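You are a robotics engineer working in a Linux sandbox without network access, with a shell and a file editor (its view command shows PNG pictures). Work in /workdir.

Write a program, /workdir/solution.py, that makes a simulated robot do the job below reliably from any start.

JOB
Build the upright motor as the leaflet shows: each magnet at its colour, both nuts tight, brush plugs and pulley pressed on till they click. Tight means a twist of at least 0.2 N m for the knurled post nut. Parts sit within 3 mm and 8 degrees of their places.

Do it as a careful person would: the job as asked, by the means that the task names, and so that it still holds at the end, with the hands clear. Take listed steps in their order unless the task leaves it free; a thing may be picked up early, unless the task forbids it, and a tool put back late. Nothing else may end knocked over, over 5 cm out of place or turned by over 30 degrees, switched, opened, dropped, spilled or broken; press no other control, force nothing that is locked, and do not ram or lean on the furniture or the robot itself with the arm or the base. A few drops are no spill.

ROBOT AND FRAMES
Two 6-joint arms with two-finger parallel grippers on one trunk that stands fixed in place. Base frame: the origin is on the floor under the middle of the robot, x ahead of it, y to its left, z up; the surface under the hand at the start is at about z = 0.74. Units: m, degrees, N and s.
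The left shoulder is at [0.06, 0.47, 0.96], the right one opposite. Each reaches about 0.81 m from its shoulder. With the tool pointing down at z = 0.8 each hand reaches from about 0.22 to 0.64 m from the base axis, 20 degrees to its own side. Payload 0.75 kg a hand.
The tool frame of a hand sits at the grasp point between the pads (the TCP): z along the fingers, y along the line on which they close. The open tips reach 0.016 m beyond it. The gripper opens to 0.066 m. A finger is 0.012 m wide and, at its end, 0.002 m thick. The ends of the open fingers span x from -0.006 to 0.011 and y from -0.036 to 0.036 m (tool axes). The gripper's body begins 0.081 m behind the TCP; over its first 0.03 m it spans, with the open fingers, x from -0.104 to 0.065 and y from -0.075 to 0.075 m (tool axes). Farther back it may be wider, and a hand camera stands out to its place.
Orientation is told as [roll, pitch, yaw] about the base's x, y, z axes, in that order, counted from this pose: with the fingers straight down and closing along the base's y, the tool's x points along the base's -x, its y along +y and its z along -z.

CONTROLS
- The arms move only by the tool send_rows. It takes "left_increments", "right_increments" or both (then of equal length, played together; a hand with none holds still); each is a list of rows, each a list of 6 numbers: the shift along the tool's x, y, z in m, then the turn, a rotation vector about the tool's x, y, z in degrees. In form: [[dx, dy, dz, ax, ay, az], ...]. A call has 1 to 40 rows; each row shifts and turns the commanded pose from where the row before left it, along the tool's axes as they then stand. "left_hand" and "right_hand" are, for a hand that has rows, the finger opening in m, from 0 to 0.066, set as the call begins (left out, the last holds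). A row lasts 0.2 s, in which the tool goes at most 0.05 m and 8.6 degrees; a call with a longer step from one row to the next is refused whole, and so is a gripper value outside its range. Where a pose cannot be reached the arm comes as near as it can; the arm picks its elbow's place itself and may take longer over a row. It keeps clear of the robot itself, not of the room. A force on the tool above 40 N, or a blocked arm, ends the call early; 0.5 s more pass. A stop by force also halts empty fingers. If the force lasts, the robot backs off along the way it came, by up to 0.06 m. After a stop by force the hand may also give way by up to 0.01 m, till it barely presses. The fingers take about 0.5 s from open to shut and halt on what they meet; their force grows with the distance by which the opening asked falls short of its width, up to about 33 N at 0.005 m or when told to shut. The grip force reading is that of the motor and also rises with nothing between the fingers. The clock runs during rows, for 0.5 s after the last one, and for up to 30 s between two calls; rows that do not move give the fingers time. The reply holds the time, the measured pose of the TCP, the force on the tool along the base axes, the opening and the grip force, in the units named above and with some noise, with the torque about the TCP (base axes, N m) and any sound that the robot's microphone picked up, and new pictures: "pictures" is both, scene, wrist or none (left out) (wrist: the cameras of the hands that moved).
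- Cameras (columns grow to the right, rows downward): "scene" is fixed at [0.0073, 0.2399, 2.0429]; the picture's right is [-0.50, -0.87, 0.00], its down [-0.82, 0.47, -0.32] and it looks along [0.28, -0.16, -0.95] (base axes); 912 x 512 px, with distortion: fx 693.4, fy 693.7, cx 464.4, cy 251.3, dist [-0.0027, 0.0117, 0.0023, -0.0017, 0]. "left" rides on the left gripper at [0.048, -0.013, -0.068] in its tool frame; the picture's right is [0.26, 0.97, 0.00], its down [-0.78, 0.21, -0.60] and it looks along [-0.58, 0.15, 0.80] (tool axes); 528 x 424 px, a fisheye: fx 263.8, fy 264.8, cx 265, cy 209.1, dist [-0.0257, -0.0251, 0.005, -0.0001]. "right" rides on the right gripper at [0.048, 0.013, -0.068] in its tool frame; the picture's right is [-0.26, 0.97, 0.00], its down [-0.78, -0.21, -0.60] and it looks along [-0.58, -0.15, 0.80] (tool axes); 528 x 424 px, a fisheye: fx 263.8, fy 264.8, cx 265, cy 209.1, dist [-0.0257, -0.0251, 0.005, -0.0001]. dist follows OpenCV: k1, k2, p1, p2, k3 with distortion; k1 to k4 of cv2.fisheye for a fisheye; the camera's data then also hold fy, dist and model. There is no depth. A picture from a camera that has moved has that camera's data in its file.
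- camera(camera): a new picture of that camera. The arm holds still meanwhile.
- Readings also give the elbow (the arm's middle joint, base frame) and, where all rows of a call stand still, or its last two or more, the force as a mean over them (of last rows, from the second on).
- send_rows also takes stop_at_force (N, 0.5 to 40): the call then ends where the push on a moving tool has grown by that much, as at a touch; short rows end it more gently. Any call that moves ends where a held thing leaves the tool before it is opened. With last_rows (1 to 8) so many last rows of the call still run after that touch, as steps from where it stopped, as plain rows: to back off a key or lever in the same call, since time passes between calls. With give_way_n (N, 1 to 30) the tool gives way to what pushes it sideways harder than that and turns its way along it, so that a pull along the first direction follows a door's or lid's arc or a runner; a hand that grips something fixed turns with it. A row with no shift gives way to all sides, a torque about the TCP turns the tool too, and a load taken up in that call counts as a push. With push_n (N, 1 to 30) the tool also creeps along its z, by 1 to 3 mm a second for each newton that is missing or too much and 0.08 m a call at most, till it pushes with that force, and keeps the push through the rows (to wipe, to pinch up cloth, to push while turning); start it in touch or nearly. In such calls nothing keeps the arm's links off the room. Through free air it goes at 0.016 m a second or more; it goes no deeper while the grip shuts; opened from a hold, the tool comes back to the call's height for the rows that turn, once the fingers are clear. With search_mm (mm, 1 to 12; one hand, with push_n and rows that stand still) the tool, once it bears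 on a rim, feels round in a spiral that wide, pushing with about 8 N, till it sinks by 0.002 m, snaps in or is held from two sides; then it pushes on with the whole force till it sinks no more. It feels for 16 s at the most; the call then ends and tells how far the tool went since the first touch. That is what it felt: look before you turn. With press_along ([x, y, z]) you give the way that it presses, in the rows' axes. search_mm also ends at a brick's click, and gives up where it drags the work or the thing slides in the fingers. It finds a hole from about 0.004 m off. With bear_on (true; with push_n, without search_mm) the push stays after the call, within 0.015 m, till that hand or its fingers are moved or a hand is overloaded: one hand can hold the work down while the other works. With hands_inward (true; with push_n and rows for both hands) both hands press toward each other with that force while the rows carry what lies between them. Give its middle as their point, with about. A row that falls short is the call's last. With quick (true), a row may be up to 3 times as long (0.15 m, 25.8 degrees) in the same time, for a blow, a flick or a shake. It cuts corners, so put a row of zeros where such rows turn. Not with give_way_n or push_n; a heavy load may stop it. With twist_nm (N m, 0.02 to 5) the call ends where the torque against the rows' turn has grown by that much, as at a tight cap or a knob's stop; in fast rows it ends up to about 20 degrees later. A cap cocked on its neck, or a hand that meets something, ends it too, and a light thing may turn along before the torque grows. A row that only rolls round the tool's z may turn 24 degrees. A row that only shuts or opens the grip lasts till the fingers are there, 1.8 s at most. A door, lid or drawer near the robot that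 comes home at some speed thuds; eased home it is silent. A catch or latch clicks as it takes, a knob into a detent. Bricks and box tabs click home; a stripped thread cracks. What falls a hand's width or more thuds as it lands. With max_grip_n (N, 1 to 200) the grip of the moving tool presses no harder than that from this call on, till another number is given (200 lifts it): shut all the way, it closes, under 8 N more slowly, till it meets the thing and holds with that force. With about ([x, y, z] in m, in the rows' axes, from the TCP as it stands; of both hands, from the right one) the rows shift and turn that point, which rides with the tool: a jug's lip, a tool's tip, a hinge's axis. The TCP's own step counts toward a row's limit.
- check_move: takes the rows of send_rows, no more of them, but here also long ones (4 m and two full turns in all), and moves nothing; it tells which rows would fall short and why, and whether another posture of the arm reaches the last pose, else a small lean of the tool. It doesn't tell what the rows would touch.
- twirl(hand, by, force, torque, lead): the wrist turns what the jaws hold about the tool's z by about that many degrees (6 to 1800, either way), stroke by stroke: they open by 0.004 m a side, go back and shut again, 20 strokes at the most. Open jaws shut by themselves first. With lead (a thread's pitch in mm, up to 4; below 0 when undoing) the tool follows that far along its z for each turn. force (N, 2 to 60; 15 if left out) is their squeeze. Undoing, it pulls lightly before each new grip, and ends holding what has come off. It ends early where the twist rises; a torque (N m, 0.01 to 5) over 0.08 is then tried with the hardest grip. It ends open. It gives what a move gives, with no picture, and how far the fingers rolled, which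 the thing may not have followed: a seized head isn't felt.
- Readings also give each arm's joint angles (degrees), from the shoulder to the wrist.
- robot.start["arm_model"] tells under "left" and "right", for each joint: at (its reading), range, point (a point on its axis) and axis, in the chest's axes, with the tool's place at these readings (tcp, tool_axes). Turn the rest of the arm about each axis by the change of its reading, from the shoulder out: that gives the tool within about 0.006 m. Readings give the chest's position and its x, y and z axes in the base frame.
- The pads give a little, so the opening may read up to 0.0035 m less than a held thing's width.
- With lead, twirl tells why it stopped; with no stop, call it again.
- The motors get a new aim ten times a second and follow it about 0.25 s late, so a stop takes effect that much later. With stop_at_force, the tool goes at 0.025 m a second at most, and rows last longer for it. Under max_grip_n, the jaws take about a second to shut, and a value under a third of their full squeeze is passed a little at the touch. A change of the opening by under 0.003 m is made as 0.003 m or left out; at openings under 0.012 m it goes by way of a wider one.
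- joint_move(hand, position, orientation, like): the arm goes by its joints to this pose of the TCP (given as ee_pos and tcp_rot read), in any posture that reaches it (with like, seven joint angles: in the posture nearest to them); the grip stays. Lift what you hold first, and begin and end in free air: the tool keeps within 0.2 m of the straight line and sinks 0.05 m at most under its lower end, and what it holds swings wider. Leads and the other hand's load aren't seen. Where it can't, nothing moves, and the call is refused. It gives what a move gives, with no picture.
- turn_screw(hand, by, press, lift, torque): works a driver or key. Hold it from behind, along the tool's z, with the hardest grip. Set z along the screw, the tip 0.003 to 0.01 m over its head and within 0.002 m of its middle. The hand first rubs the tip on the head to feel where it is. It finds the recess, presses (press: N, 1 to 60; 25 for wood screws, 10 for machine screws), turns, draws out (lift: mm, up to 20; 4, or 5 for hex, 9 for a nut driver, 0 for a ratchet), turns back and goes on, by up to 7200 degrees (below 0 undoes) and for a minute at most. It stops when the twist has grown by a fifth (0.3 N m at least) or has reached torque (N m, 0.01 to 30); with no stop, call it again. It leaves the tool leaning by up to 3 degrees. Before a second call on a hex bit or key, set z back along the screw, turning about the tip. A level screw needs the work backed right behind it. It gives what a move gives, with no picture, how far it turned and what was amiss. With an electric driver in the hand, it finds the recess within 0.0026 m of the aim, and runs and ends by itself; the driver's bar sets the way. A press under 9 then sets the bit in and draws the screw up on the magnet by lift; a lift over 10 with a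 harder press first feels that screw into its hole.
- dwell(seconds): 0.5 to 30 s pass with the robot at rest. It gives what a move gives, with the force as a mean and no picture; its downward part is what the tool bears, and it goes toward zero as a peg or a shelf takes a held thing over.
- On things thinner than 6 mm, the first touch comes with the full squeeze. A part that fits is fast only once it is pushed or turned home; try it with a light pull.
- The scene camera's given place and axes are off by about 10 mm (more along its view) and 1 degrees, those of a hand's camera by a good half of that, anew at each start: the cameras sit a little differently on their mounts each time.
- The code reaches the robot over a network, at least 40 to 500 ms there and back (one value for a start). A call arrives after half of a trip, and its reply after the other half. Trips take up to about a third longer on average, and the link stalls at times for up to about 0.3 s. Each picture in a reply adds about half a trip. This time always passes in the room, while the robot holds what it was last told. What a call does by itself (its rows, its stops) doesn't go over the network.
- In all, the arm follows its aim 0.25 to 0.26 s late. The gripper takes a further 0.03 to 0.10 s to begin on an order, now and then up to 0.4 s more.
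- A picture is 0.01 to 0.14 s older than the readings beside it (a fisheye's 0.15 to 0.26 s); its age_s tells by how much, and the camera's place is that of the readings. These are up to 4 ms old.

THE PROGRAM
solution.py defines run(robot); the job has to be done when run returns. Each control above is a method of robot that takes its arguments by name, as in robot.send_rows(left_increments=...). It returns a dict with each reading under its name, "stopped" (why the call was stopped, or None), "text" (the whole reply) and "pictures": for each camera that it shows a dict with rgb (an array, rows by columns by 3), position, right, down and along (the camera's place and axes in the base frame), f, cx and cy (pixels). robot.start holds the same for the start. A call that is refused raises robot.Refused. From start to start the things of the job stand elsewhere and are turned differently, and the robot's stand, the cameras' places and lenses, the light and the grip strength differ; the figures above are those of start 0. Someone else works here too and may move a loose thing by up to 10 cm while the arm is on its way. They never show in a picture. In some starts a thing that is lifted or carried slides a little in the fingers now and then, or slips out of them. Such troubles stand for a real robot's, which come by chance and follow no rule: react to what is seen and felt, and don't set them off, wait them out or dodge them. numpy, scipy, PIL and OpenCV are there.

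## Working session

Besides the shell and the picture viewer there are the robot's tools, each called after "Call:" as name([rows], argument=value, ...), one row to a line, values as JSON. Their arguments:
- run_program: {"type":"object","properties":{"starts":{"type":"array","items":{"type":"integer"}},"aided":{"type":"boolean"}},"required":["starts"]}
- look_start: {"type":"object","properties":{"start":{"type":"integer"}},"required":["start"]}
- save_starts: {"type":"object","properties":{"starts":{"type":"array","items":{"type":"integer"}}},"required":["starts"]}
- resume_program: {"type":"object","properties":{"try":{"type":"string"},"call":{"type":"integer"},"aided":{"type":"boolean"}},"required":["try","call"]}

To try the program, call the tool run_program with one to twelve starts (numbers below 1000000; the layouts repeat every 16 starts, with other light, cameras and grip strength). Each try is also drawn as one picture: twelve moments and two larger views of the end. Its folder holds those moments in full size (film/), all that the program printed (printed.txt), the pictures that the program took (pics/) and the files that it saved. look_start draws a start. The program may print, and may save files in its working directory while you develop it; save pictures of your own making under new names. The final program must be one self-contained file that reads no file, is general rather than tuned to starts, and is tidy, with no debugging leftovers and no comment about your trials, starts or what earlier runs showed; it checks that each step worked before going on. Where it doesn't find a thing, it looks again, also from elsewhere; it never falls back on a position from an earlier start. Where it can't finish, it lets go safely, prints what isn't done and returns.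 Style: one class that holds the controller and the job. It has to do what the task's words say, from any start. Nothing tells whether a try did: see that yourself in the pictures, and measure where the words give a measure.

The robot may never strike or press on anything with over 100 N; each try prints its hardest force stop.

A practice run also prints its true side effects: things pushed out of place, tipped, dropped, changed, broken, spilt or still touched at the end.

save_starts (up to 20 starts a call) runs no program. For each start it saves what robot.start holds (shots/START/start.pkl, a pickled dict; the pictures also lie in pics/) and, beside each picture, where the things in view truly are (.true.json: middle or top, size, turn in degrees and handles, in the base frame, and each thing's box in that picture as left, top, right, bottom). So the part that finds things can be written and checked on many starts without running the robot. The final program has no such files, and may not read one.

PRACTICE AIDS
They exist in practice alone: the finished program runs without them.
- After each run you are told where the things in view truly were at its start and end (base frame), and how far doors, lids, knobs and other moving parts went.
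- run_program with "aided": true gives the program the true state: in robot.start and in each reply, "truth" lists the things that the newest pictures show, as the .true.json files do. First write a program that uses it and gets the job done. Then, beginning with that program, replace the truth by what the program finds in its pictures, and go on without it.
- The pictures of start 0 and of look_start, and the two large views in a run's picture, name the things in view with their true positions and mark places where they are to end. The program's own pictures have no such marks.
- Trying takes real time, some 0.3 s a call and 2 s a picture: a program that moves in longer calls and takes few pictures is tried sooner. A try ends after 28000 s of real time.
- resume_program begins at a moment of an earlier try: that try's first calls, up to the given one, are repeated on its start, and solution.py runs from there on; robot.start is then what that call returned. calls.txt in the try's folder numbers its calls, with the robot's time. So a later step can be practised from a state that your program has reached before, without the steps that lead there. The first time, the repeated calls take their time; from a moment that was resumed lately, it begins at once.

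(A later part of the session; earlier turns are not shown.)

```bash
cd /workdir && cat src/a_geometry.py src/b_shapes.py src/d_parts.py
```

```text
"""Builds the upright motor. Lengths are in mm and angles in degrees; poses are 4 x 4 matrices."""
from functools import cache
from itertools import product
from types import SimpleNamespace as Record

import cv2
import numpy as np
from scipy.optimize import least_squares
from scipy.spatial import ConvexHull, Delaunay, KDTree
from scipy.spatial.transform import Rotation

# ------------------------------------------------------------------ poses and arm kinematics

HANDS = {'left': 1, 'right': -1}
UPPER_ARM, ELBOW_BEND = np.hypot(300, 60), np.degrees(np.arctan2(60, 300))
FOREARM, WRIST_TO_TCP = 300.0, 199.7
POINTING_DOWN = np.diag([-1.0, 1, -1, 1])


def shift(x=0.0, y=0.0, z=0.0):
    pose = np.eye(4)
    pose[:3, 3] = x, y, z
    return pose


def turn(axis, angle):
    i, j = {'x': (1, 2), 'y': (2, 0), 'z': (0, 1)}[axis]
    pose = np.eye(4)
    pose[i, i] = pose[j, j] = np.cos(np.radians(angle))
    pose[j, i] = np.sin(np.radians(angle))
    pose[i, j] = -pose[j, i]
    return pose


def from_six(six):
    """Pose from a shift and a rotation vector."""
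    pose = shift(*six[:3])
    pose[:3, :3] = cv2.Rodrigues(np.radians(np.asarray(six[3:], float)))[0]
    return pose


def to_six(pose):
    return np.r_[pose[:3, 3], Rotation.from_matrix(pose[:3, :3]).as_rotvec(degrees=True)]


def invert(pose):
    result = np.eye(4)
    result[:3, :3] = pose[:3, :3].T
    result[:3, 3] = -pose[:3, 3] @ pose[:3, :3]
    return result


def apply(pose, points):
    return np.asarray(points, float) @ pose[:3, :3].T + pose[:3, 3]


def blend(a, b, share):
    """The pose that lies a share of the straight way from a to b."""
    return a @ from_six(share * to_six(invert(a) @ b))


def length(vectors):
    return np.linalg.norm(vectors, axis=-1)


def heading(vector):
    return np.degrees(np.arctan2(vector[1], vector[0]))


def wrap(angle):
    return (angle + 180) % 360 - 180


def tilt(pose):
    return np.degrees(np.arccos(np.clip(pose[2, 2], -1, 1)))


def lattice(spans, steps):
    axes = [np.arange(-(span // step), span // step + 1) * step for span, step in zip(spans, steps)]
    return np.stack([a.ravel() for a in np.meshgrid(*axes, indexing='ij')], 1)


def forward(shoulder, q):
    """Tool pose for the joint angles waist, shoulder, elbow, forearm roll, wrist pitch, wrist roll."""
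    return (shift(*shoulder) @ turn('z', q[0]) @ turn('y', q[1]) @ shift(60, 0, 300) @ turn('y', q[2] - 90)
            @ shift(FOREARM) @ turn('x', q[3]) @ turn('y', q[4]) @ turn('x', q[5]) @ shift(WRIST_TO_TCP)
            @ turn('y', 90))


def joints(shoulder, tool):
    """Joint angles for one tool pose or an array of them; out of reach the elbow comes out straight."""
    wrist = tool[..., :3, 3] - WRIST_TO_TCP * tool[..., :3, 2] - shoulder
    waist = np.arctan2(wrist[..., 1], wrist[..., 0])
    bend = np.arccos(np.clip((length(wrist) ** 2 - UPPER_ARM ** 2 - FOREARM ** 2) / (2 * UPPER_ARM * FOREARM), -1, 1))
    rise = (np.arctan2(wrist[..., 2], length(wrist[..., :2]))
            + np.arctan2(FOREARM * np.sin(bend), UPPER_ARM + FOREARM * np.cos(bend)))
    c, s, cd, sd = np.cos(waist), np.sin(waist), np.cos(bend - rise), np.sin(bend - rise)
    forearm = np.stack([np.stack(row, -1) for row in ((c * cd, s * cd, -sd), (-s, c, 0 * c), (c * sd, s * sd, cd))], -2)
    w = forearm @ tool[..., :3, :3]
    q = np.degrees(np.stack([waist, np.pi / 2 - rise, bend, np.arctan2(w[..., 1, 2], -w[..., 2, 2]),
                             np.arccos(np.clip(w[..., 0, 2], -1, 1)), np.arctan2(w[..., 0, 1], -w[..., 0, 0])], -1))
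    return q + [0, -ELBOW_BEND, ELBOW_BEND, 0, 0, 0]


# ------------------------------------------------------------------ shapes
# A body is a list of solids. Edges are rows of point, tangent and weight.

def arc_edge(at, radius, z, step, start=0, end=360):
    count = max(int(np.radians(end - start) * round(radius) / step), 3 if end - start < 360 else 14)
    a = np.radians(start + (end - start) * (np.arange(count) + 0.5) / count)
    return np.c_[at[0] + radius * np.cos(a), at[1] + radius * np.sin(a), z + 0 * a, -np.sin(a), np.cos(a), 0 * a]


def line_edge(a, b, step):
    a, way = np.array(a, float), np.subtract(b, a)
    count = max(int(round(length(way)) / step), 1)
    return np.c_[a + np.outer((np.arange(count) + 0.5) / count, way), np.tile(way / (length(way) + 1e-9), (count, 1))]


def polar(radius, angle):
    return radius * np.array([np.cos(np.radians(angle)), np.sin(np.radians(angle))])


def prism(radius, low, high, at=(0, 0), half=None, bore=0, holes=(), arc=None, edges='top bottom sides',
          step=1.5, weight=1.0, vivid=False):
    """An upright cylinder, tube or piece of a tube; with half, a box whose corners have that radius.

    A vivid one is made out by its hue rather than by light and shade.
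    """
    at = np.array(at, float)
    core = np.zeros(2) if half is None else np.subtract(half, radius)
    start, end = arc or (0, 360)
    if half is None:
        corners = [(at, start, end)]
    else:
        corners = [(at + core * np.sign(polar(1, a + 45)), a, a + 90) for a in (0, 90, 180, 270)]

    def rim(z, with_holes):
        parts = [arc_edge(centre, radius, z, step, a, b) for centre, a, b in corners if radius > 1]
        if half is not None:
            parts += [line_edge([*(corners[i - 1][0] + polar(radius, a)), z], [*(centre + polar(radius, a)), z], step)
                      for i, (centre, a, _) in enumerate(corners)]
        if bore and (with_holes or bore > 10):
            parts.append(arc_edge(at, bore, z, step, start, end))
        parts += [line_edge([*(at + polar(bore, a)), z], [*(at + polar(radius, a)), z], step) for a in arc or ()]
        return parts + [arc_edge((x, y), r, z, 1.2) for x, y, r in holes if with_holes]

    lines = [np.zeros((0, 6))]
    lines += rim(high, True) if 'top' in edges else []
    lines += rim(low, 'hole' in edges) if 'bottom' in edges else []
    if 'sides' in edges:
        lines += [line_edge([*(at + polar(r, a)), low], [*(at + polar(r, a)), high], step)
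                  for a in arc or () for r in (bore, radius)]
    lines = np.vstack(lines)
    skin = np.vstack(rim(0, False))[::max(round(2.5 / step), 1), :3]
    skin = np.vstack([skin + [0, 0, z] for z in np.linspace(low, high, int((high - low) / 4) + 2)])
    solid = Record(planes=None, radius=radius, low=low, high=high, at=at, core=core, bore=bore, holes=holes, arc=arc,
                   corners=corners if 'sides' in edges else [], step=step, weight=weight, vivid=vivid,
                   lines=np.c_[lines, np.full(len(lines), weight)])
    lid = lattice(core + radius, (5, 5))
    lid = lid[within(solid, lid, 0)] + at
    solid.skin = np.vstack([skin, np.c_[lid, np.full(len(lid), high)]])
    return solid


def convex(vertices, lines=()):
    lines = np.vstack([np.zeros((0, 6)), *lines])
    return Record(planes=np.unique(ConvexHull(vertices).equations.round(6), axis=0), skin=np.array(vertices, float),
                  corners=[], vivid=False, lines=np.c_[lines, np.ones(len(lines))])


def within(solid, points, pad):
    """Which points, given from a prism's axis, lie in its cross-section."""
    inside = length(np.maximum(np.abs(points) - solid.core, 0)) < solid.radius + pad
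    if solid.bore:
        inside &= length(points) > solid.bore - pad
    for x, y, r in solid.holes:
        inside &= length(points + solid.at - (x, y)) > r - pad
    if solid.arc:
        off = wrap(np.degrees(np.arctan2(points[..., 1], points[..., 0])) - sum(solid.arc) / 2)
        inside &= np.abs(off) < (solid.arc[1] - solid.arc[0]) / 2 + np.degrees(pad / solid.radius)
    return inside


def outline(body, eye):
    """A body's edges, with the outlines that its round sides have from the eye."""
    found = []
    for solid in body:
        found.append(solid.lines)
        for centre, start, end in solid.corners:
            way = eye[:2] - centre
            if length(way) > 1.05 * solid.radius:
                for side in (1, -1):
                    angle = heading(way) + side * np.degrees(np.arccos(solid.radius / length(way)))
                    if (angle - start) % 360 <= end - start:
                        point = centre + polar(solid.radius, angle)
                        line = line_edge([*point, solid.low], [*point, solid.high], solid.step)
                        found.append(np.c_[line, np.full(len(line), solid.weight)])
    return np.vstack(found)


def hidden(body, points, eye, pad=-0.15):
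    """Which points have a solid of the body between them and the eye."""
    result = np.zeros(len(points), bool)
    way = eye - points
    rise, run = np.where(np.abs(way[:, 2]) < 1e-6, 1e-6, way[:, 2]), length(way[:, :2]) ** 2 + 1e-9
    for solid in body:
        if solid.planes is not None:
            rate = way @ solid.planes[:, :3].T
            t = (pad - points @ solid.planes[:, :3].T - solid.planes[:, 3]) / np.where(np.abs(rate) < 1e-9, 1e-9, rate)
            result |= np.where(rate < 0, t, 0).max(1).clip(0) < np.where(rate >= 0, t, 1).min(1).clip(None, 1)
        elif solid.high - solid.low > 0.35:
            origin = points[:, :2] - solid.at
            b = (origin * way[:, :2]).sum(1)
            square = b * b - run * (length(origin) ** 2 - (length(solid.core) + solid.radius + pad) ** 2)
            root = np.sqrt(np.maximum(square, 0))
            low, high = (solid.low - pad - points[:, 2]) / rise, (solid.high + pad - points[:, 2]) / rise
            enter = np.maximum(np.maximum((-b - root) / run, np.minimum(low, high)), 0)
            leave = np.minimum(np.minimum((-b + root) / run, np.maximum(low, high)), 1)
            i = np.flatnonzero((square > 0) & (leave > enter) & ~result)
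            if len(i):
                t = enter[i, None] + (leave - enter)[i, None] * np.linspace(0.01, 0.99, 14)
                result[i] = within(solid, origin[i, None] + t[..., None] * way[i, None, :2], pad).any(1)
    return result


def skin_of(body):
    return np.vstack([solid.skin for solid in body])


def finger(side):
    """One finger, with its inner face at y = 0."""
    def mirrored(points):
        return np.array(points, float) * [1, side, 1]

    a, b, c, d, e = mirrored([(-1.53, -0.06, 16), (8.13, -0.06, 16), (8.13, 2.22, 16), (-23.55, 6.09, -44),
                              (16.12, 19.55, -24)])
    lines = [line_edge(a + (b - a) * 0.12, b + (a - b) * 0.12, 0.85), line_edge(a + (d - a) * 0.02, d, 1.55),
             line_edge(c + (e - c) * 0.03, e, 1.4)]
    blade = [(x, y, 16) for x in (-1.53, 8.13) for y in (-0.06, 2.22)]
    blade += [(x, y, -64) for x in (-30.9, 24.1) for y in (8.1, 36.9)]
    root = [(x, y, z) for x, z in ((17.5, -36), (25.5, -41), (31.5, -46), (33.5, -56), (31.5, -70), (0, -80),
                                   (-34.5, -80), (-28.5, -58)) for y in (7, 9 - z / 2)]
    return [convex(mirrored(blade), lines), convex(mirrored(root))]


FINGERS = {side: finger(side) for side in (1, -1)}


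def fingers(opening):
    body = []
    for side, solids in FINGERS.items():
        offset = np.array([0, side * opening / 2, 0])
        for solid in solids:
            planes = solid.planes.copy()
            planes[:, 3] -= planes[:, :3] @ offset
            body.append(Record(planes=planes, skin=solid.skin + offset, corners=[], vivid=False,
                               lines=solid.lines + [*offset, 0, 0, 0, 0]))
    return body


HOUSING = [convex([(x, side * y, z) for x, y, z in corners for side in (1, -1)]) for corners in (
    [(side * x, y, z) for side in (1, -1) for x, y in ((23, 75), (34, 20)) for z in (-75, -95)],
    [(-20, 15, -100), (-103, 23, -93), (-113, 23, -120), (-70, 23, -140), (-20, 15, -135)],
    [(30, 25, -72), (52, 25, -65), (64, 25, -76), (60, 25, -90), (30, 25, -90)],
    [(x, 32, z) for x in (-30, 30) for z in range(-95, -231, -27)])]
HOUSING_CORNERS = skin_of(HOUSING)

PLATE_TOP, POST_Y, POST_TOP, STUD_TOP = 14.0, 46.0, 74.5, 92.0
FOOT_FACE = [prism(7, 5, 10, half=(45.1, 65.1), step=3, weight=0.4),
             prism(0, 14, 14.1, at=(-37.05, 0), half=(4.7, 26.2), edges='top', step=2),
             prism(25.1, 14, 14.4, edges='top'),
             *[prism(5.9, 14, 14.1, at=(-25.05, y), half=(10.9, 10.9), edges='top', step=2) for y in (45.4, -45.4)]]
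FOOT = [*FOOT_FACE,
        prism(7, 9, 13.9, half=(42, 62), edges='', step=3),
        prism(7.6, 14.4, 23.5, bore=3.2, edges='top sides'),
        prism(19, 14.4, 22.6, bore=16.45, edges='top', weight=0.5),
        *[prism(24.4, 14.4, 22.6, bore=19, arc=(a - 38, a + 38), edges='top', weight=0.5) for a in (0, 180)],
        *[prism(4.84, 14, POST_TOP, at=(0, y), step=2) for y in (POST_Y, -POST_Y)],
        *[prism(2.96, POST_TOP, 90.8, at=(0, y), edges='top sides') for y in (POST_Y, -POST_Y)]]


# ------------------------------------------------------------------ the parts
# A part's frame has its origin under its middle and z upward as it sits in the motor.

ALL_ROUND, TWO_WAYS = range(0, 360, 15), (0, 180)
UPRIGHT = np.eye(4)


def on_side(height, middle, way=90):
    return shift(z=height) @ turn('y', way) @ shift(z=-middle)


def upside_down(height):
    return shift(z=height) @ turn('x', 180)


def is_lying(pose):
    return abs(pose[2, 2]) < 0.7


def kind_of(body, colour, width, hold, rests, spins=ALL_ROUND, bearings=(0,), raised=3, spare_holds=(), skews=(0,),
            flips=False, sunk=0, entry=UPRIGHT, proud=0, fastening=None):
    """Describes a kind of part.

    colour: in logs against the table. width, hold, bearings: the span, the point and the directions that the
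    fingertips take; on a lying part the point is raised. spare_holds, skews: other widths and points, and sideways
    leans of the hand, that will do to move it about.
    rests: its poses on the table, the usual one first. spins, flips: the turns that change nothing.
    sunk: its height when it stands in the parts block. entry: how it is tilted on its way in.
    proud: how far it stands above its seat until it is fastened.
    """
    skin = skin_of(body)
    return Record(body=body, skin=skin, colour=colour, width=width, hold=np.array(hold, float), rests=rests, spins=spins,
                  bearings=bearings, raised=raised, spare_holds=spare_holds, skews=skews, flips=flips, sunk=sunk,
                  entry=entry, proud=proud, fastening=fastening, middle=(skin.min(0) + skin.max(0)) / 2)


def magnet(colour):
    return kind_of([prism(25.1, 0, 38.6, bore=19.75, arc=(-47.2, 47.2), vivid=True)], colour, 36.8, (17.1, 0, 30.6),
                   [shift(-19.3), on_side(25.1, 19.3), on_side(-13.4, 19.3, -90)], (0,), TWO_WAYS,
                   skews=(0, 10, -10), flips=True, entry=turn('y', -4))


RING = kind_of([prism(28.6, 0.4, 31, bore=25.65, edges='bottom sides', step=2),
                prism(28.05, 31, 32.4, bore=25.65, edges='top', step=2)],
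               (-0.46, -0.46, -0.47), 58, (0, 0, 16), [UPRIGHT, on_side(29, 16)], flips=True)
RED_MAGNET, BLUE_MAGNET = magnet((-0.35, -0.95, -1.0)), magnet((-0.9, -0.74, -0.37))
ARMATURE = kind_of([prism(2, 0, 12.8, edges='sides'), prism(17.8, 12.8, 41.3), prism(18, 44.1, 51.2),
                    prism(4.4, 51.2, 51.7, edges='top'), prism(2.9, 51.2, 85, edges='top sides', step=1),
                    prism(1.9, 85, 96.5, edges='sides', step=1), prism(1.05, 96.5, 98, edges='top')],
                   (-0.4, -0.55, -0.62), 36, (0, 0, 42.5), [UPRIGHT, on_side(18, 45)], sunk=9.2)
COLLAR = kind_of([prism(7.3, 0, 8.2, bore=3.5, step=1)], (0.13, 0.18, 0.29), 15, (0, 0, 1.7), [UPRIGHT, on_side(7.4, 3.9)],
                 flips=True)
BRIDGE = kind_of([prism(8, 0, 8, half=(58, 14), step=2,
                        holes=[(0, 0, 3.6), (14.5, 0, 3.1), (-14.5, 0, 3.1), (POST_Y, 0, 3.7), (-POST_Y, 0, 3.7)])],
                 (-0.36, -0.72, -0.77), 28, (0, 0, 1.7), [UPRIGHT], TWO_WAYS,
                 spare_holds=[(28, (x, 0, 1.7)) for x in (-45, -22, 22, 45)], skews=(0, 5, -5))
NUT = kind_of([prism(6, 0, 3.2, edges=''), prism(12.1, 3.2, 13, bore=3.15, step=1)], (0.1, 0.11, 0), 24.2, (0, 0, 3.8),
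              [UPRIGHT, on_side(12.1, 8), upside_down(13)], proud=5.5, fastening='screw')
PLUG = kind_of([prism(1.3, 0, 2, edges='bottom', step=1), prism(2.55, 2, 17.2, edges='sides', step=1),
                prism(6.4, 17.2, 30.3, step=1), prism(3.15, 30.3, 31, edges='top', step=1)],
               (-0.87, -0.88, -0.87), 13, (0, 0, 20), [on_side(6.4, 15.5), upside_down(31)], raised=5,
               spare_holds=[(5.1, (0, 0, 9))], sunk=5.3, proud=1.3, fastening='press')
PULLEY = kind_of([prism(14.1, 0.4, 2.4, edges='bottom sides', step=1.2), prism(11, 2.4, 9.6, edges=''),
                  prism(14.1, 9.6, 11.3, edges='bottom sides', step=1.2), prism(13.5, 11.3, 12, bore=2.7, edges='top', step=1.2)],
                 (0.14, 0.04, -0.6), 28, (0, 0, 1.7), [UPRIGHT, on_side(14.1, 6)], raised=4.3, flips=True, proud=1,
                 fastening='press')
BLOCK = kind_of([prism(0, 0, 22, half=(25, 62), step=3, holes=[(0, 33, 5.5), (0, -13.5, 3.2), (0, -46, 3.2)])],
                (0.01, -0.1, -0.28), 50, (0, 0, 11), [UPRIGHT], (0,))

FINGERTIP, TOE = np.array([3.3, 0, 16]), np.array([7.0, 0, 16])
SIGHT = np.array([-0.47, 0, 0.88])  # from the hand's camera to the fingertips
KEY_TOP, BRIDGE_TOP, SHOULDER, SHAFT_TOP = 22.6, 83.0, 99.5, 112.5


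def mouth_at(height, play, host=None, aside=0):
    """An opening that a part's lower end has to find: on a fitted host or on the foot, best met aside of its middle."""
    return Record(height=height, play=play, host=host, aside=aside)


# The leaflet's steps: name, kind, seat on the foot, and the mouths on the way down.
MAGNET_MOUTHS = [mouth_at(45.8, 2.2, 'ring', aside=-1.5), mouth_at(KEY_TOP, 1.5, aside=2.6)]
STEPS = (
    ('ring', RING, shift(z=13.8), [mouth_at(KEY_TOP, 1.3)]),
    ('red magnet', RED_MAGNET, shift(z=16.4) @ turn('z', 90), MAGNET_MOUTHS),
    ('blue magnet', BLUE_MAGNET, shift(z=16.4) @ turn('z', -90), MAGNET_MOUTHS),
    ('armature', ARMATURE, shift(z=14.5), [mouth_at(42.4, 2.0), mouth_at(23, 0.9)]),
    ('collar', COLLAR, shift(z=66.3), [mouth_at(SHAFT_TOP, 2.0, 'armature'), mouth_at(SHOULDER, 0.9, 'armature')]),
    ('bridge', BRIDGE, shift(z=75) @ turn('z', 90),
     [mouth_at(SHAFT_TOP, 2.0, 'armature'), mouth_at(SHOULDER, 1.5), mouth_at(STUD_TOP, 0.9)]),
    ('left nut', NUT, shift(0, POST_Y, BRIDGE_TOP), [mouth_at(STUD_TOP, 0.9)]),
    ('right nut', NUT, shift(0, -POST_Y, BRIDGE_TOP), [mouth_at(STUD_TOP, 0.9)]),
    ('left plug', PLUG, shift(0, 14.5, 66.4), [mouth_at(BRIDGE_TOP, 0.8, 'bridge')]),
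    ('right plug', PLUG, shift(0, -14.5, 66.4), [mouth_at(BRIDGE_TOP, 0.8, 'bridge')]),
    ('pulley', PULLEY, shift(z=SHOULDER), [mouth_at(SHAFT_TOP, 1.0, 'armature')]))


def turns_freely(kind, pose):
    return kind.spins is ALL_ROUND and not is_lying(pose)


def lines_up(kind, seat, pose, lenience=1.0):
    """Whether a pose lies straight over a seat."""
    off = to_six(invert(seat) @ pose)
    spin = 0 if kind.spins is ALL_ROUND else off[5]
    return length(off[:2]) < 2.6 * lenience and np.hypot(length(off[3:5]), spin) < 7 * lenience


def carries_for(kind, toppled):
    """The ways to hold a part: hand, tool pose in the part's frame, width, and whether that will do to put it in.

    A lying part is taken with the fingertips past its widest line.
    """
    holds = [(kind.width, kind.hold + [0, 0, kind.raised * toppled]), *kind.spare_holds]
    leans = [side * lean for side in (1, -1) for lean in (35, 40, 45, 50, *range(60, 141, 10))] if toppled else range(-55, 56, 5)
    for hand, lean, bearing, hold, skew in product(HANDS, leans, kind.bearings, holds, kind.skews):
        depth = 2.2 + 2.8 * np.sin(np.radians(lean)) ** 8 if toppled else 0
        grip = (shift(*hold[1]) @ turn('z', bearing) @ turn('x', skew) @ turn('y', -lean) @ POINTING_DOWN
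                @ shift(*[0, 0, depth] - FINGERTIP))
        yield Record(hand=hand, grip=grip, width=hold[0], exact=hold is holds[0] and not skew and (toppled or abs(lean) <= 40))


def equivalents(kind, poses, skews=(0,)):
    """For each of the poses, all those that look the same and can be gripped as well."""
    lying = is_lying(poses[0])
    spins = np.add.outer(TWO_WAYS, skews).ravel() if lying and kind.spins is ALL_ROUND else kind.spins
    flips = [UPRIGHT, upside_down(2 * kind.middle[2])] if lying and kind.flips else [UPRIGHT]
    return np.array(poses)[:, None] @ np.array([turn('z', spin) @ flip for spin in spins for flip in flips])


def clearance(body, pose, cloud):
    """About how far a body of convex solids stays from a cloud of points."""
    local = apply(invert(pose), cloud[length(cloud - pose[:3, 3]) < 200])
    return min((local @ solid.planes[:, :3].T + solid.planes[:, 3]).max(1).min(initial=50) for solid in body)


def fit_resting(views, kind, poses, others):
    """Fits a part that rests on the table, starting from each of the poses."""
    frame = shift(*apply(poses[0], kind.middle))
    spread = [2, 2, 0.3, 0.02, 0.02, 0.01 if turns_freely(kind, poses[0]) else 4]
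    return best_fit(views, kind.body, poses, spread, others, frame=frame)


def likely_places(plan_at, free, kind, rest):
    """The poses of a resting part, from the plans' corner, at which its edges match best."""
    yaws = (0,) if turns_freely(kind, rest) else range(0, 180 if kind.spins is TWO_WAYS else 360, 6)
    scores, ways = np.zeros(free.shape, np.float32), np.zeros(free.shape)
    for yaw in yaws:
        score = match_on_plan(plan_at, kind.body, turn('z', yaw) @ rest) * free
        ways[score > scores], scores = yaw, np.maximum(scores, score)
    for _ in range(5):
        i, j = np.unravel_index(scores.argmax(), scores.shape)
        cv2.circle(scores, (int(j), int(i)), 8, 0, -1)
        yield shift(CELL * i, CELL * j) @ turn('z', ways[i, j]) @ rest


def examine(views, kind, pose, others):
    """Fits a resting part in the views that show it best, and rates it by its edges and its colour."""
    def clearness(view):
        return in_sight(view, apply(pose, kind.skin[::5]), others).mean() ** 2 / length(view.camera[:3, 3] - pose[:3, 3])

    views = sorted(views, key=clearness)[-4:]
    found = fit_resting(views, kind, [pose], others)
    tints = [colour for colour in (tint(view, kind.body, found.pose, others) for view in views) if colour is not None]
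    off = np.median(tints, 0) - kind.colour if tints else np.full(3, 9.0)
    found.merit = found.support * found.seen / (found.seen + 8) - (length(off - off.mean()) ** 2 + off.mean() ** 2 / 2)
    return found
```

```bash
cd /workdir && cat src/c_vision.py
```

```text
# ------------------------------------------------------------------ vision

CELL, MARGIN = 1.5, 48


def make_view(picture):
    """A hand camera's picture, with its pose and the (body, pose) pairs that stand in front of it."""
    smooth = cv2.GaussianBlur(picture['rgb'].astype(np.float32), (0, 0), 0.6)
    return Record(lens=picture, smooth=smooth, camera=np.eye(4), obstacles=[])


def project(view, points):
    lens, p = view.lens, apply(invert(view.camera), points)
    k, off_axis = lens['dist'], length(p[..., :2]) + 1e-12
    angle = np.minimum(np.arctan2(off_axis, p[..., 2]), 1.3)
    a = angle * angle
    scale = angle * (1 + a * (k[0] + a * (k[1] + a * (k[2] + a * k[3])))) / off_axis
    return np.stack([lens['f'] * p[..., 0] * scale + lens['cx'], lens['fy'] * p[..., 1] * scale + lens['cy']], -1)


def in_picture(view, pixels, margin=4):
    rows, columns = view.smooth.shape[:2]
    u, v = pixels[..., 0], pixels[..., 1]
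    return ((u > margin) & (v > margin) & (u < columns - 1 - margin) & (v < rows - 1 - margin)
            & (np.hypot(u - view.lens['cx'], v - view.lens['cy']) < view.lens['f'] - 4 - margin))


def in_sight(view, points, others=(), pad=0.4):
    seen = in_picture(view, project(view, points))
    for body, pose in [*view.obstacles, *others]:
        back = invert(pose)
        seen[seen] = ~hidden(body, apply(back, points[seen]), apply(back, view.camera[:3, 3]), pad)
    return seen


def colours_at(view, pixels):
    grid = pixels.reshape(len(pixels), -1, 2).astype(np.float32)
    found = cv2.remap(view.smooth, grid[..., 0], grid[..., 1], cv2.INTER_LINEAR, borderMode=cv2.BORDER_REPLICATE)
    return found.reshape(*pixels.shape[:-1], 3)


def visible_edges(view, body, pose, others=()):
    """Points on the edges in sight, their pixels, their normals in the picture and their weights."""
    eye = apply(invert(pose), view.camera[:3, 3])
    edges = outline(body, eye)
    edges = edges[~hidden(body, edges[:, :3], eye)]
    edges = edges[in_sight(view, apply(pose, edges[:, :3]), others)]
    points = apply(pose, edges[:, :3])
    pixels = project(view, points)
    along = (project(view, points + 0.05 * edges[:, 3:6] @ pose[:3, :3].T) - pixels) / 0.05
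    scale = length(along) + 1e-9
    return points, pixels, along[:, ::-1] * [1, -1] / scale[:, None], edges[:, 6] * np.minimum(scale / 1.5, 1)


def hue_first(colours):
    return (colours - 0.75 * colours.mean(-1, keepdims=True)).astype(np.float32)


def nearest_edges(view, pixels, normals, reach, vivid=False):
    """Distance along each normal to the best edge in the picture, and that edge's strength."""
    steps = np.arange(-reach - 1.5, reach + 1.51, 0.5)
    across = pixels[:, None] + steps[None, :, None] * normals[:, None]
    profile = sum(colours_at(view, across + k * (normals[:, ::-1] * [-1, 1])[:, None]) for k in (-1, 0, 1)) / 3
    profile = hue_first(profile) if vivid else profile
    slope, steps = length(profile[:, 4:] - profile[:, :-4]) / 2, steps[2:-2]
    middle = slope[:, 1:-1]
    peak = (middle >= slope[:, :-2]) & (middle > slope[:, 2:]) & (middle > 3)
    merit = np.where(peak, np.minimum(middle, 30) ** 0.7 * np.exp(-0.5 * (steps[1:-1] / (0.7 * reach)) ** 2), 0)
    i, k = np.arange(len(pixels)), merit.argmax(1) + 1
    a, b, c = slope[i, k - 1], slope[i, k], slope[i, k + 1]
    distance = steps[k] + np.clip(0.25 * (a - c) / np.minimum(a - 2 * b + c, -1e-6), -0.25, 0.25)
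    return distance, np.where(merit.max(1) > 0, b, 0)


def edge_maps(view, blur, vivid):
    """Edge strength in eight directions, blurred by so many pixels."""
    image = hue_first(view.smooth) if vivid else view.smooth
    gx, gy = (cv2.Sobel(image, cv2.CV_32F, *order, scale=1 / 8) for order in ((1, 0), (0, 1)))
    xx, yy, xy = (gx * gx).sum(2), (gy * gy).sum(2), (gx * gy).sum(2)
    strength = np.sqrt(xx + yy)
    strength = np.clip((strength - 1.5) / (strength + 6), 0, 1)
    maps = [(strength * (np.maximum(((xx - yy) * c + 2 * xy * s) / (xx + yy + 1e-6), 0) ** 2 - 0.2))
            for c, s in (polar(1, 45 * k).astype(np.float32) for k in range(8))]
    return np.stack([cv2.GaussianBlur(m, (0, 0), blur) for m in maps])


def search(view, body, poses, shifts, blur, others=(), samples=100):
    """Each of the poses under the shift that matches the picture best, the best match first."""
    maps, matches = edge_maps(view, blur, body[0].vivid), []
    for pose in poses:
        found, scores = visible_edges(view, body, pose, others), np.zeros(len(shifts))
        if len(found[0]) > 5:
            stride = -(-len(found[0]) // samples)
            points, _, normals, weights = (a[::stride] for a in found)
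            way = np.round(np.arctan2(normals[:, 1], normals[:, 0]) * 8 / np.pi).astype(int) % 8
            pixels = project(view, points + shifts[:, None])
            inside = in_picture(view, pixels)
            u, v = np.moveaxis(np.where(inside[..., None], pixels + 0.5, 0).astype(int), -1, 0)
            scores = (maps[way, v, u] * inside) @ weights / (weights.sum() + 5 / stride)
        matches.append((scores.max(), shift(*shifts[scores.argmax()]) @ pose))
    return [pose for _, pose in sorted(matches, key=lambda match: -match[0])]


def fit(views, body, pose, spread, others=(), frame=None, prior=None, reaches=(4, 3, 2, 2)):
    """Fits a body's edges to the pictures. Spread is how far it may lie from the prior, along and about the frame.

    The result tells the pose, the share of the edges that were found there, and the weight of those in sight.
    """
    prior = pose if prior is None else prior
    frame = prior if frame is None else frame
    back, stiffness = invert(frame), 1 / np.square(spread, dtype=float)
    state = to_six(back @ pose @ invert(prior) @ frame)
    result = Record(pose=pose, support=0.0, seen=0.0)
    for reach in reaches:
        rows = [np.zeros((0, 9))]
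        for view in views:
            points, pixels, normals, weights = visible_edges(view, body, result.pose, others)
            if len(points):
                gain = np.stack([((project(view, points + 0.05 * axis) - pixels) * normals).sum(1) / 0.05
                                 for axis in frame[:3, :3].T], 1)
                rows.append(np.c_[gain, np.radians(np.cross(apply(back, points) - state[:3], gain)),
                                  np.transpose(nearest_edges(view, pixels, normals, reach, body[0].vivid)), weights])
        rows = np.vstack(rows)
        if len(rows) < 6:
            return Record(pose=result.pose, support=0.0, seen=0.0)
        gain, (distance, strength, weights) = rows[:, :6], rows[:, 6:].T
        step = np.zeros(6)
        for scale in reach / np.arange(1, 5):
            trust = weights * np.minimum(strength, 16) / 16 / (1 + ((distance - gain @ step) / scale) ** 2)
            step = np.linalg.solve(gain.T @ (gain * trust[:, None]) + np.diag(stiffness),
                                   gain.T @ (trust * distance) - stiffness * state)
        state = to_six(shift(*(state[:3] + step[:3])) @ from_six([0, 0, 0, *step[3:]]) @ from_six([0, 0, 0, *state[3:]]))
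        matched = (strength > 4) * np.exp(-((distance - gain @ step) / 1.1) ** 4)
        result = Record(pose=frame @ from_six(state) @ back @ prior, support=weights @ matched / weights.sum(),
                        seen=weights.sum())
    return result


def best_fit(views, body, poses, spread, others=(), **options):
    return max((fit(views, body, pose, spread, others, **options) for pose in poses),
               key=lambda found: found.support * found.seen / (found.seen + 10))


def table_map(view, corner, size, cell, height):
    """The picture laid onto a level plane: log colours by cell, and which cells are in sight."""
    x, y = np.meshgrid(*(corner[i] + cell * np.arange(size[i]) for i in (0, 1)), indexing='ij')
    points = np.stack([x, y, np.full(x.shape, height)], -1)
    coarse = points[1::3, 1::3]
    seen = in_sight(view, coarse.reshape(-1, 3), pad=1.5).reshape(coarse.shape[:2]).astype(np.float32)
    return np.log(colours_at(view, project(view, points)) + 6), cv2.resize(seen, x.shape[::-1]) > 0.99


def edge_plan(views, corner, size, height):
    """The pictures' edges laid onto a level plane and averaged, as complex numbers with twice their direction."""
    total, count = 0, 0.3
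    for view in views:
        image, seen = table_map(view, corner, size, CELL, height)
        slopes = cv2.Sobel(image, cv2.CV_32F, 0, 1, scale=1 / 8) + 1j * cv2.Sobel(image, cv2.CV_32F, 1, 0, scale=1 / 8)
        edges, eye = (slopes ** 2).sum(-1), view.camera[:3, 3] - [*corner, height]
        squares = np.add.outer(*((CELL * np.arange(size[i]) - eye[i]) ** 2 for i in (0, 1))) + eye[2] ** 2
        weight = (seen * (250 ** 2 / squares) ** 2).astype(np.float32)
        total, count = total + weight * edges / (np.abs(edges) + 0.1 ** 2), count + weight
    return np.pad(total / count, MARGIN)


def match_on_plan(plan_at, body, pose):
    """How well a body's edges, seen from above, match the plans when it is shifted to each of their cells."""
    eye = apply(invert(pose), [0, 0, 1e4])
    edges = outline(body, eye)
    edges = edges[~hidden(body, edges[:, :3], eye)]
    ways = edges[:, 3:6] @ pose[:2, :3].T @ [1, 1j]
    level = np.flatnonzero(np.abs(ways) > 0.7)
    level, total = level[::len(level) // 60 + 1], 0
    for (x, y, z), way in zip(apply(pose, edges[level, :3]), ways[level]):
        plan, (i, j) = plan_at(2 * round(z / 2)), np.round([x / CELL, y / CELL]).astype(int) + MARGIN
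        total = total - (plan[i:i - 2 * MARGIN, j:j - 2 * MARGIN] * np.complex64(way.conjugate() ** 2)).real
    return total / len(level)


def tint(view, body, pose, others=()):
    """A body's colour against the table around it, in logs; None where too little of it is in sight."""
    skin, eye = skin_of(body), apply(invert(pose), view.camera[:3, 3])
    middle = skin.mean(0)
    points = apply(pose, skin + (middle - skin) / length(middle - skin)[:, None] * 0.9)
    points = points[in_sight(view, points, others) & ~hidden(body, skin, eye)]
    around = apply(pose, middle) * [1, 1, 0] + lattice((100, 100, 0), (10, 10, 1)) + [0, 0, apply(pose, skin)[:, 2].min()]
    around = around[in_sight(view, around, others)]
    if min(len(points), len(around)) > 12:
        return np.subtract(*(np.median(np.log(colours_at(view, project(view, p)) + 6), 0) for p in (points, around)))
    return None


def foot_pattern(yaw, cell):
    """The foot from above, in log colours against the table."""
    span = int(84 / cell)
    x, y, _ = np.moveaxis(apply(turn('z', -yaw), cell * lattice((span, span, 0), (1, 1, 1))), -1, 0)
    pattern = np.ones((len(x), 3))
    pattern[(abs(x) < 45) & (abs(y) < 65)] = 0.4, 0.63, 0.77
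    pattern[np.hypot(x, y) < 25] = 0.35
    pattern[np.hypot(x + 25, y - 45) < 12] = 1.1, 0.42, 0.5
    pattern[np.hypot(x + 25, y + 45) < 12] = 0.35, 0.55, 1.3
    pattern[(abs(x + 37) < 5) & (abs(y) < 26)] = 0.95, 0.85, 0.5
    return np.log(pattern).reshape(2 * span + 1, 2 * span + 1, 3)


def spot_foot(view, table, riders=()):
    """Finds the foot, with these bodies on it, anywhere on the table, in a picture whose pose may be some degrees off."""
    corner, cell = np.array([120.0, -450.0]), 3.0
    image, seen = table_map(view, corner, (220, 300), cell, table + PLATE_TOP)
    image[~seen] = np.median(image[seen], 0)
    guesses = []
    for yaw in range(0, 360, 10):
        pattern = hue_first(foot_pattern(yaw, cell))
        match = cv2.matchTemplate(hue_first(image), pattern, cv2.TM_CCOEFF_NORMED)
        at = np.unravel_index(match.argmax(), match.shape)
        guesses.append((match.max(), shift(*(corner + cell * np.add(at, len(pattern) // 2)), table) @ turn('z', yaw)))
    guess = max(guesses, key=lambda found: found[0])[1]
    sight = (guess[:3, 3] - view.camera[:3, 3]) / length(guess[:3, 3] - view.camera[:3, 3])
    shifts = (lattice((7, 7, 0), (1.4, 1.4, 1))[None] + np.outer(np.arange(-24, 25, 6), sight)[:, None]).reshape(-1, 3)
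    poses = [guess @ from_six([0, 0, 0, *angles]) for angles in lattice((4, 4, 6), (4, 4, 3))]
    pose = search(view, FOOT, poses, shifts, 1.5, [(body, guess @ seat) for body, seat in riders], samples=70)[0]
    return refit_foot(view, pose, 5, [(body, pose @ seat) for body, seat in riders])


def refit_foot(view, pose, doubt, others=()):
    """Fits the foot from a pose that is off by about so many mm."""
    pose = search(view, FOOT, [pose], lattice((doubt,) * 3, (doubt / 5,) * 3), 1.2, others)[0]
    return fit([view], FOOT, pose, [doubt] * 3 + [doubt / 2] * 3, others, reaches=(4, 3, 3, 2, 2))


def locate_camera(picture, nominal, opening):
    """The camera's true pose on the tool, from where the fingers appear in its picture."""
    view, body = make_view(picture), fingers(opening)
    pose = search(view, body, [invert(nominal)], lattice((18,) * 3, (1.2,) * 3), 2.0, samples=70)[0]
    found = fit([view], body, pose, [10] * 3 + [1.5] * 3, frame=np.eye(4), prior=invert(nominal), reaches=(6, 4, 3, 2, 2))
    return invert(found.pose)
```

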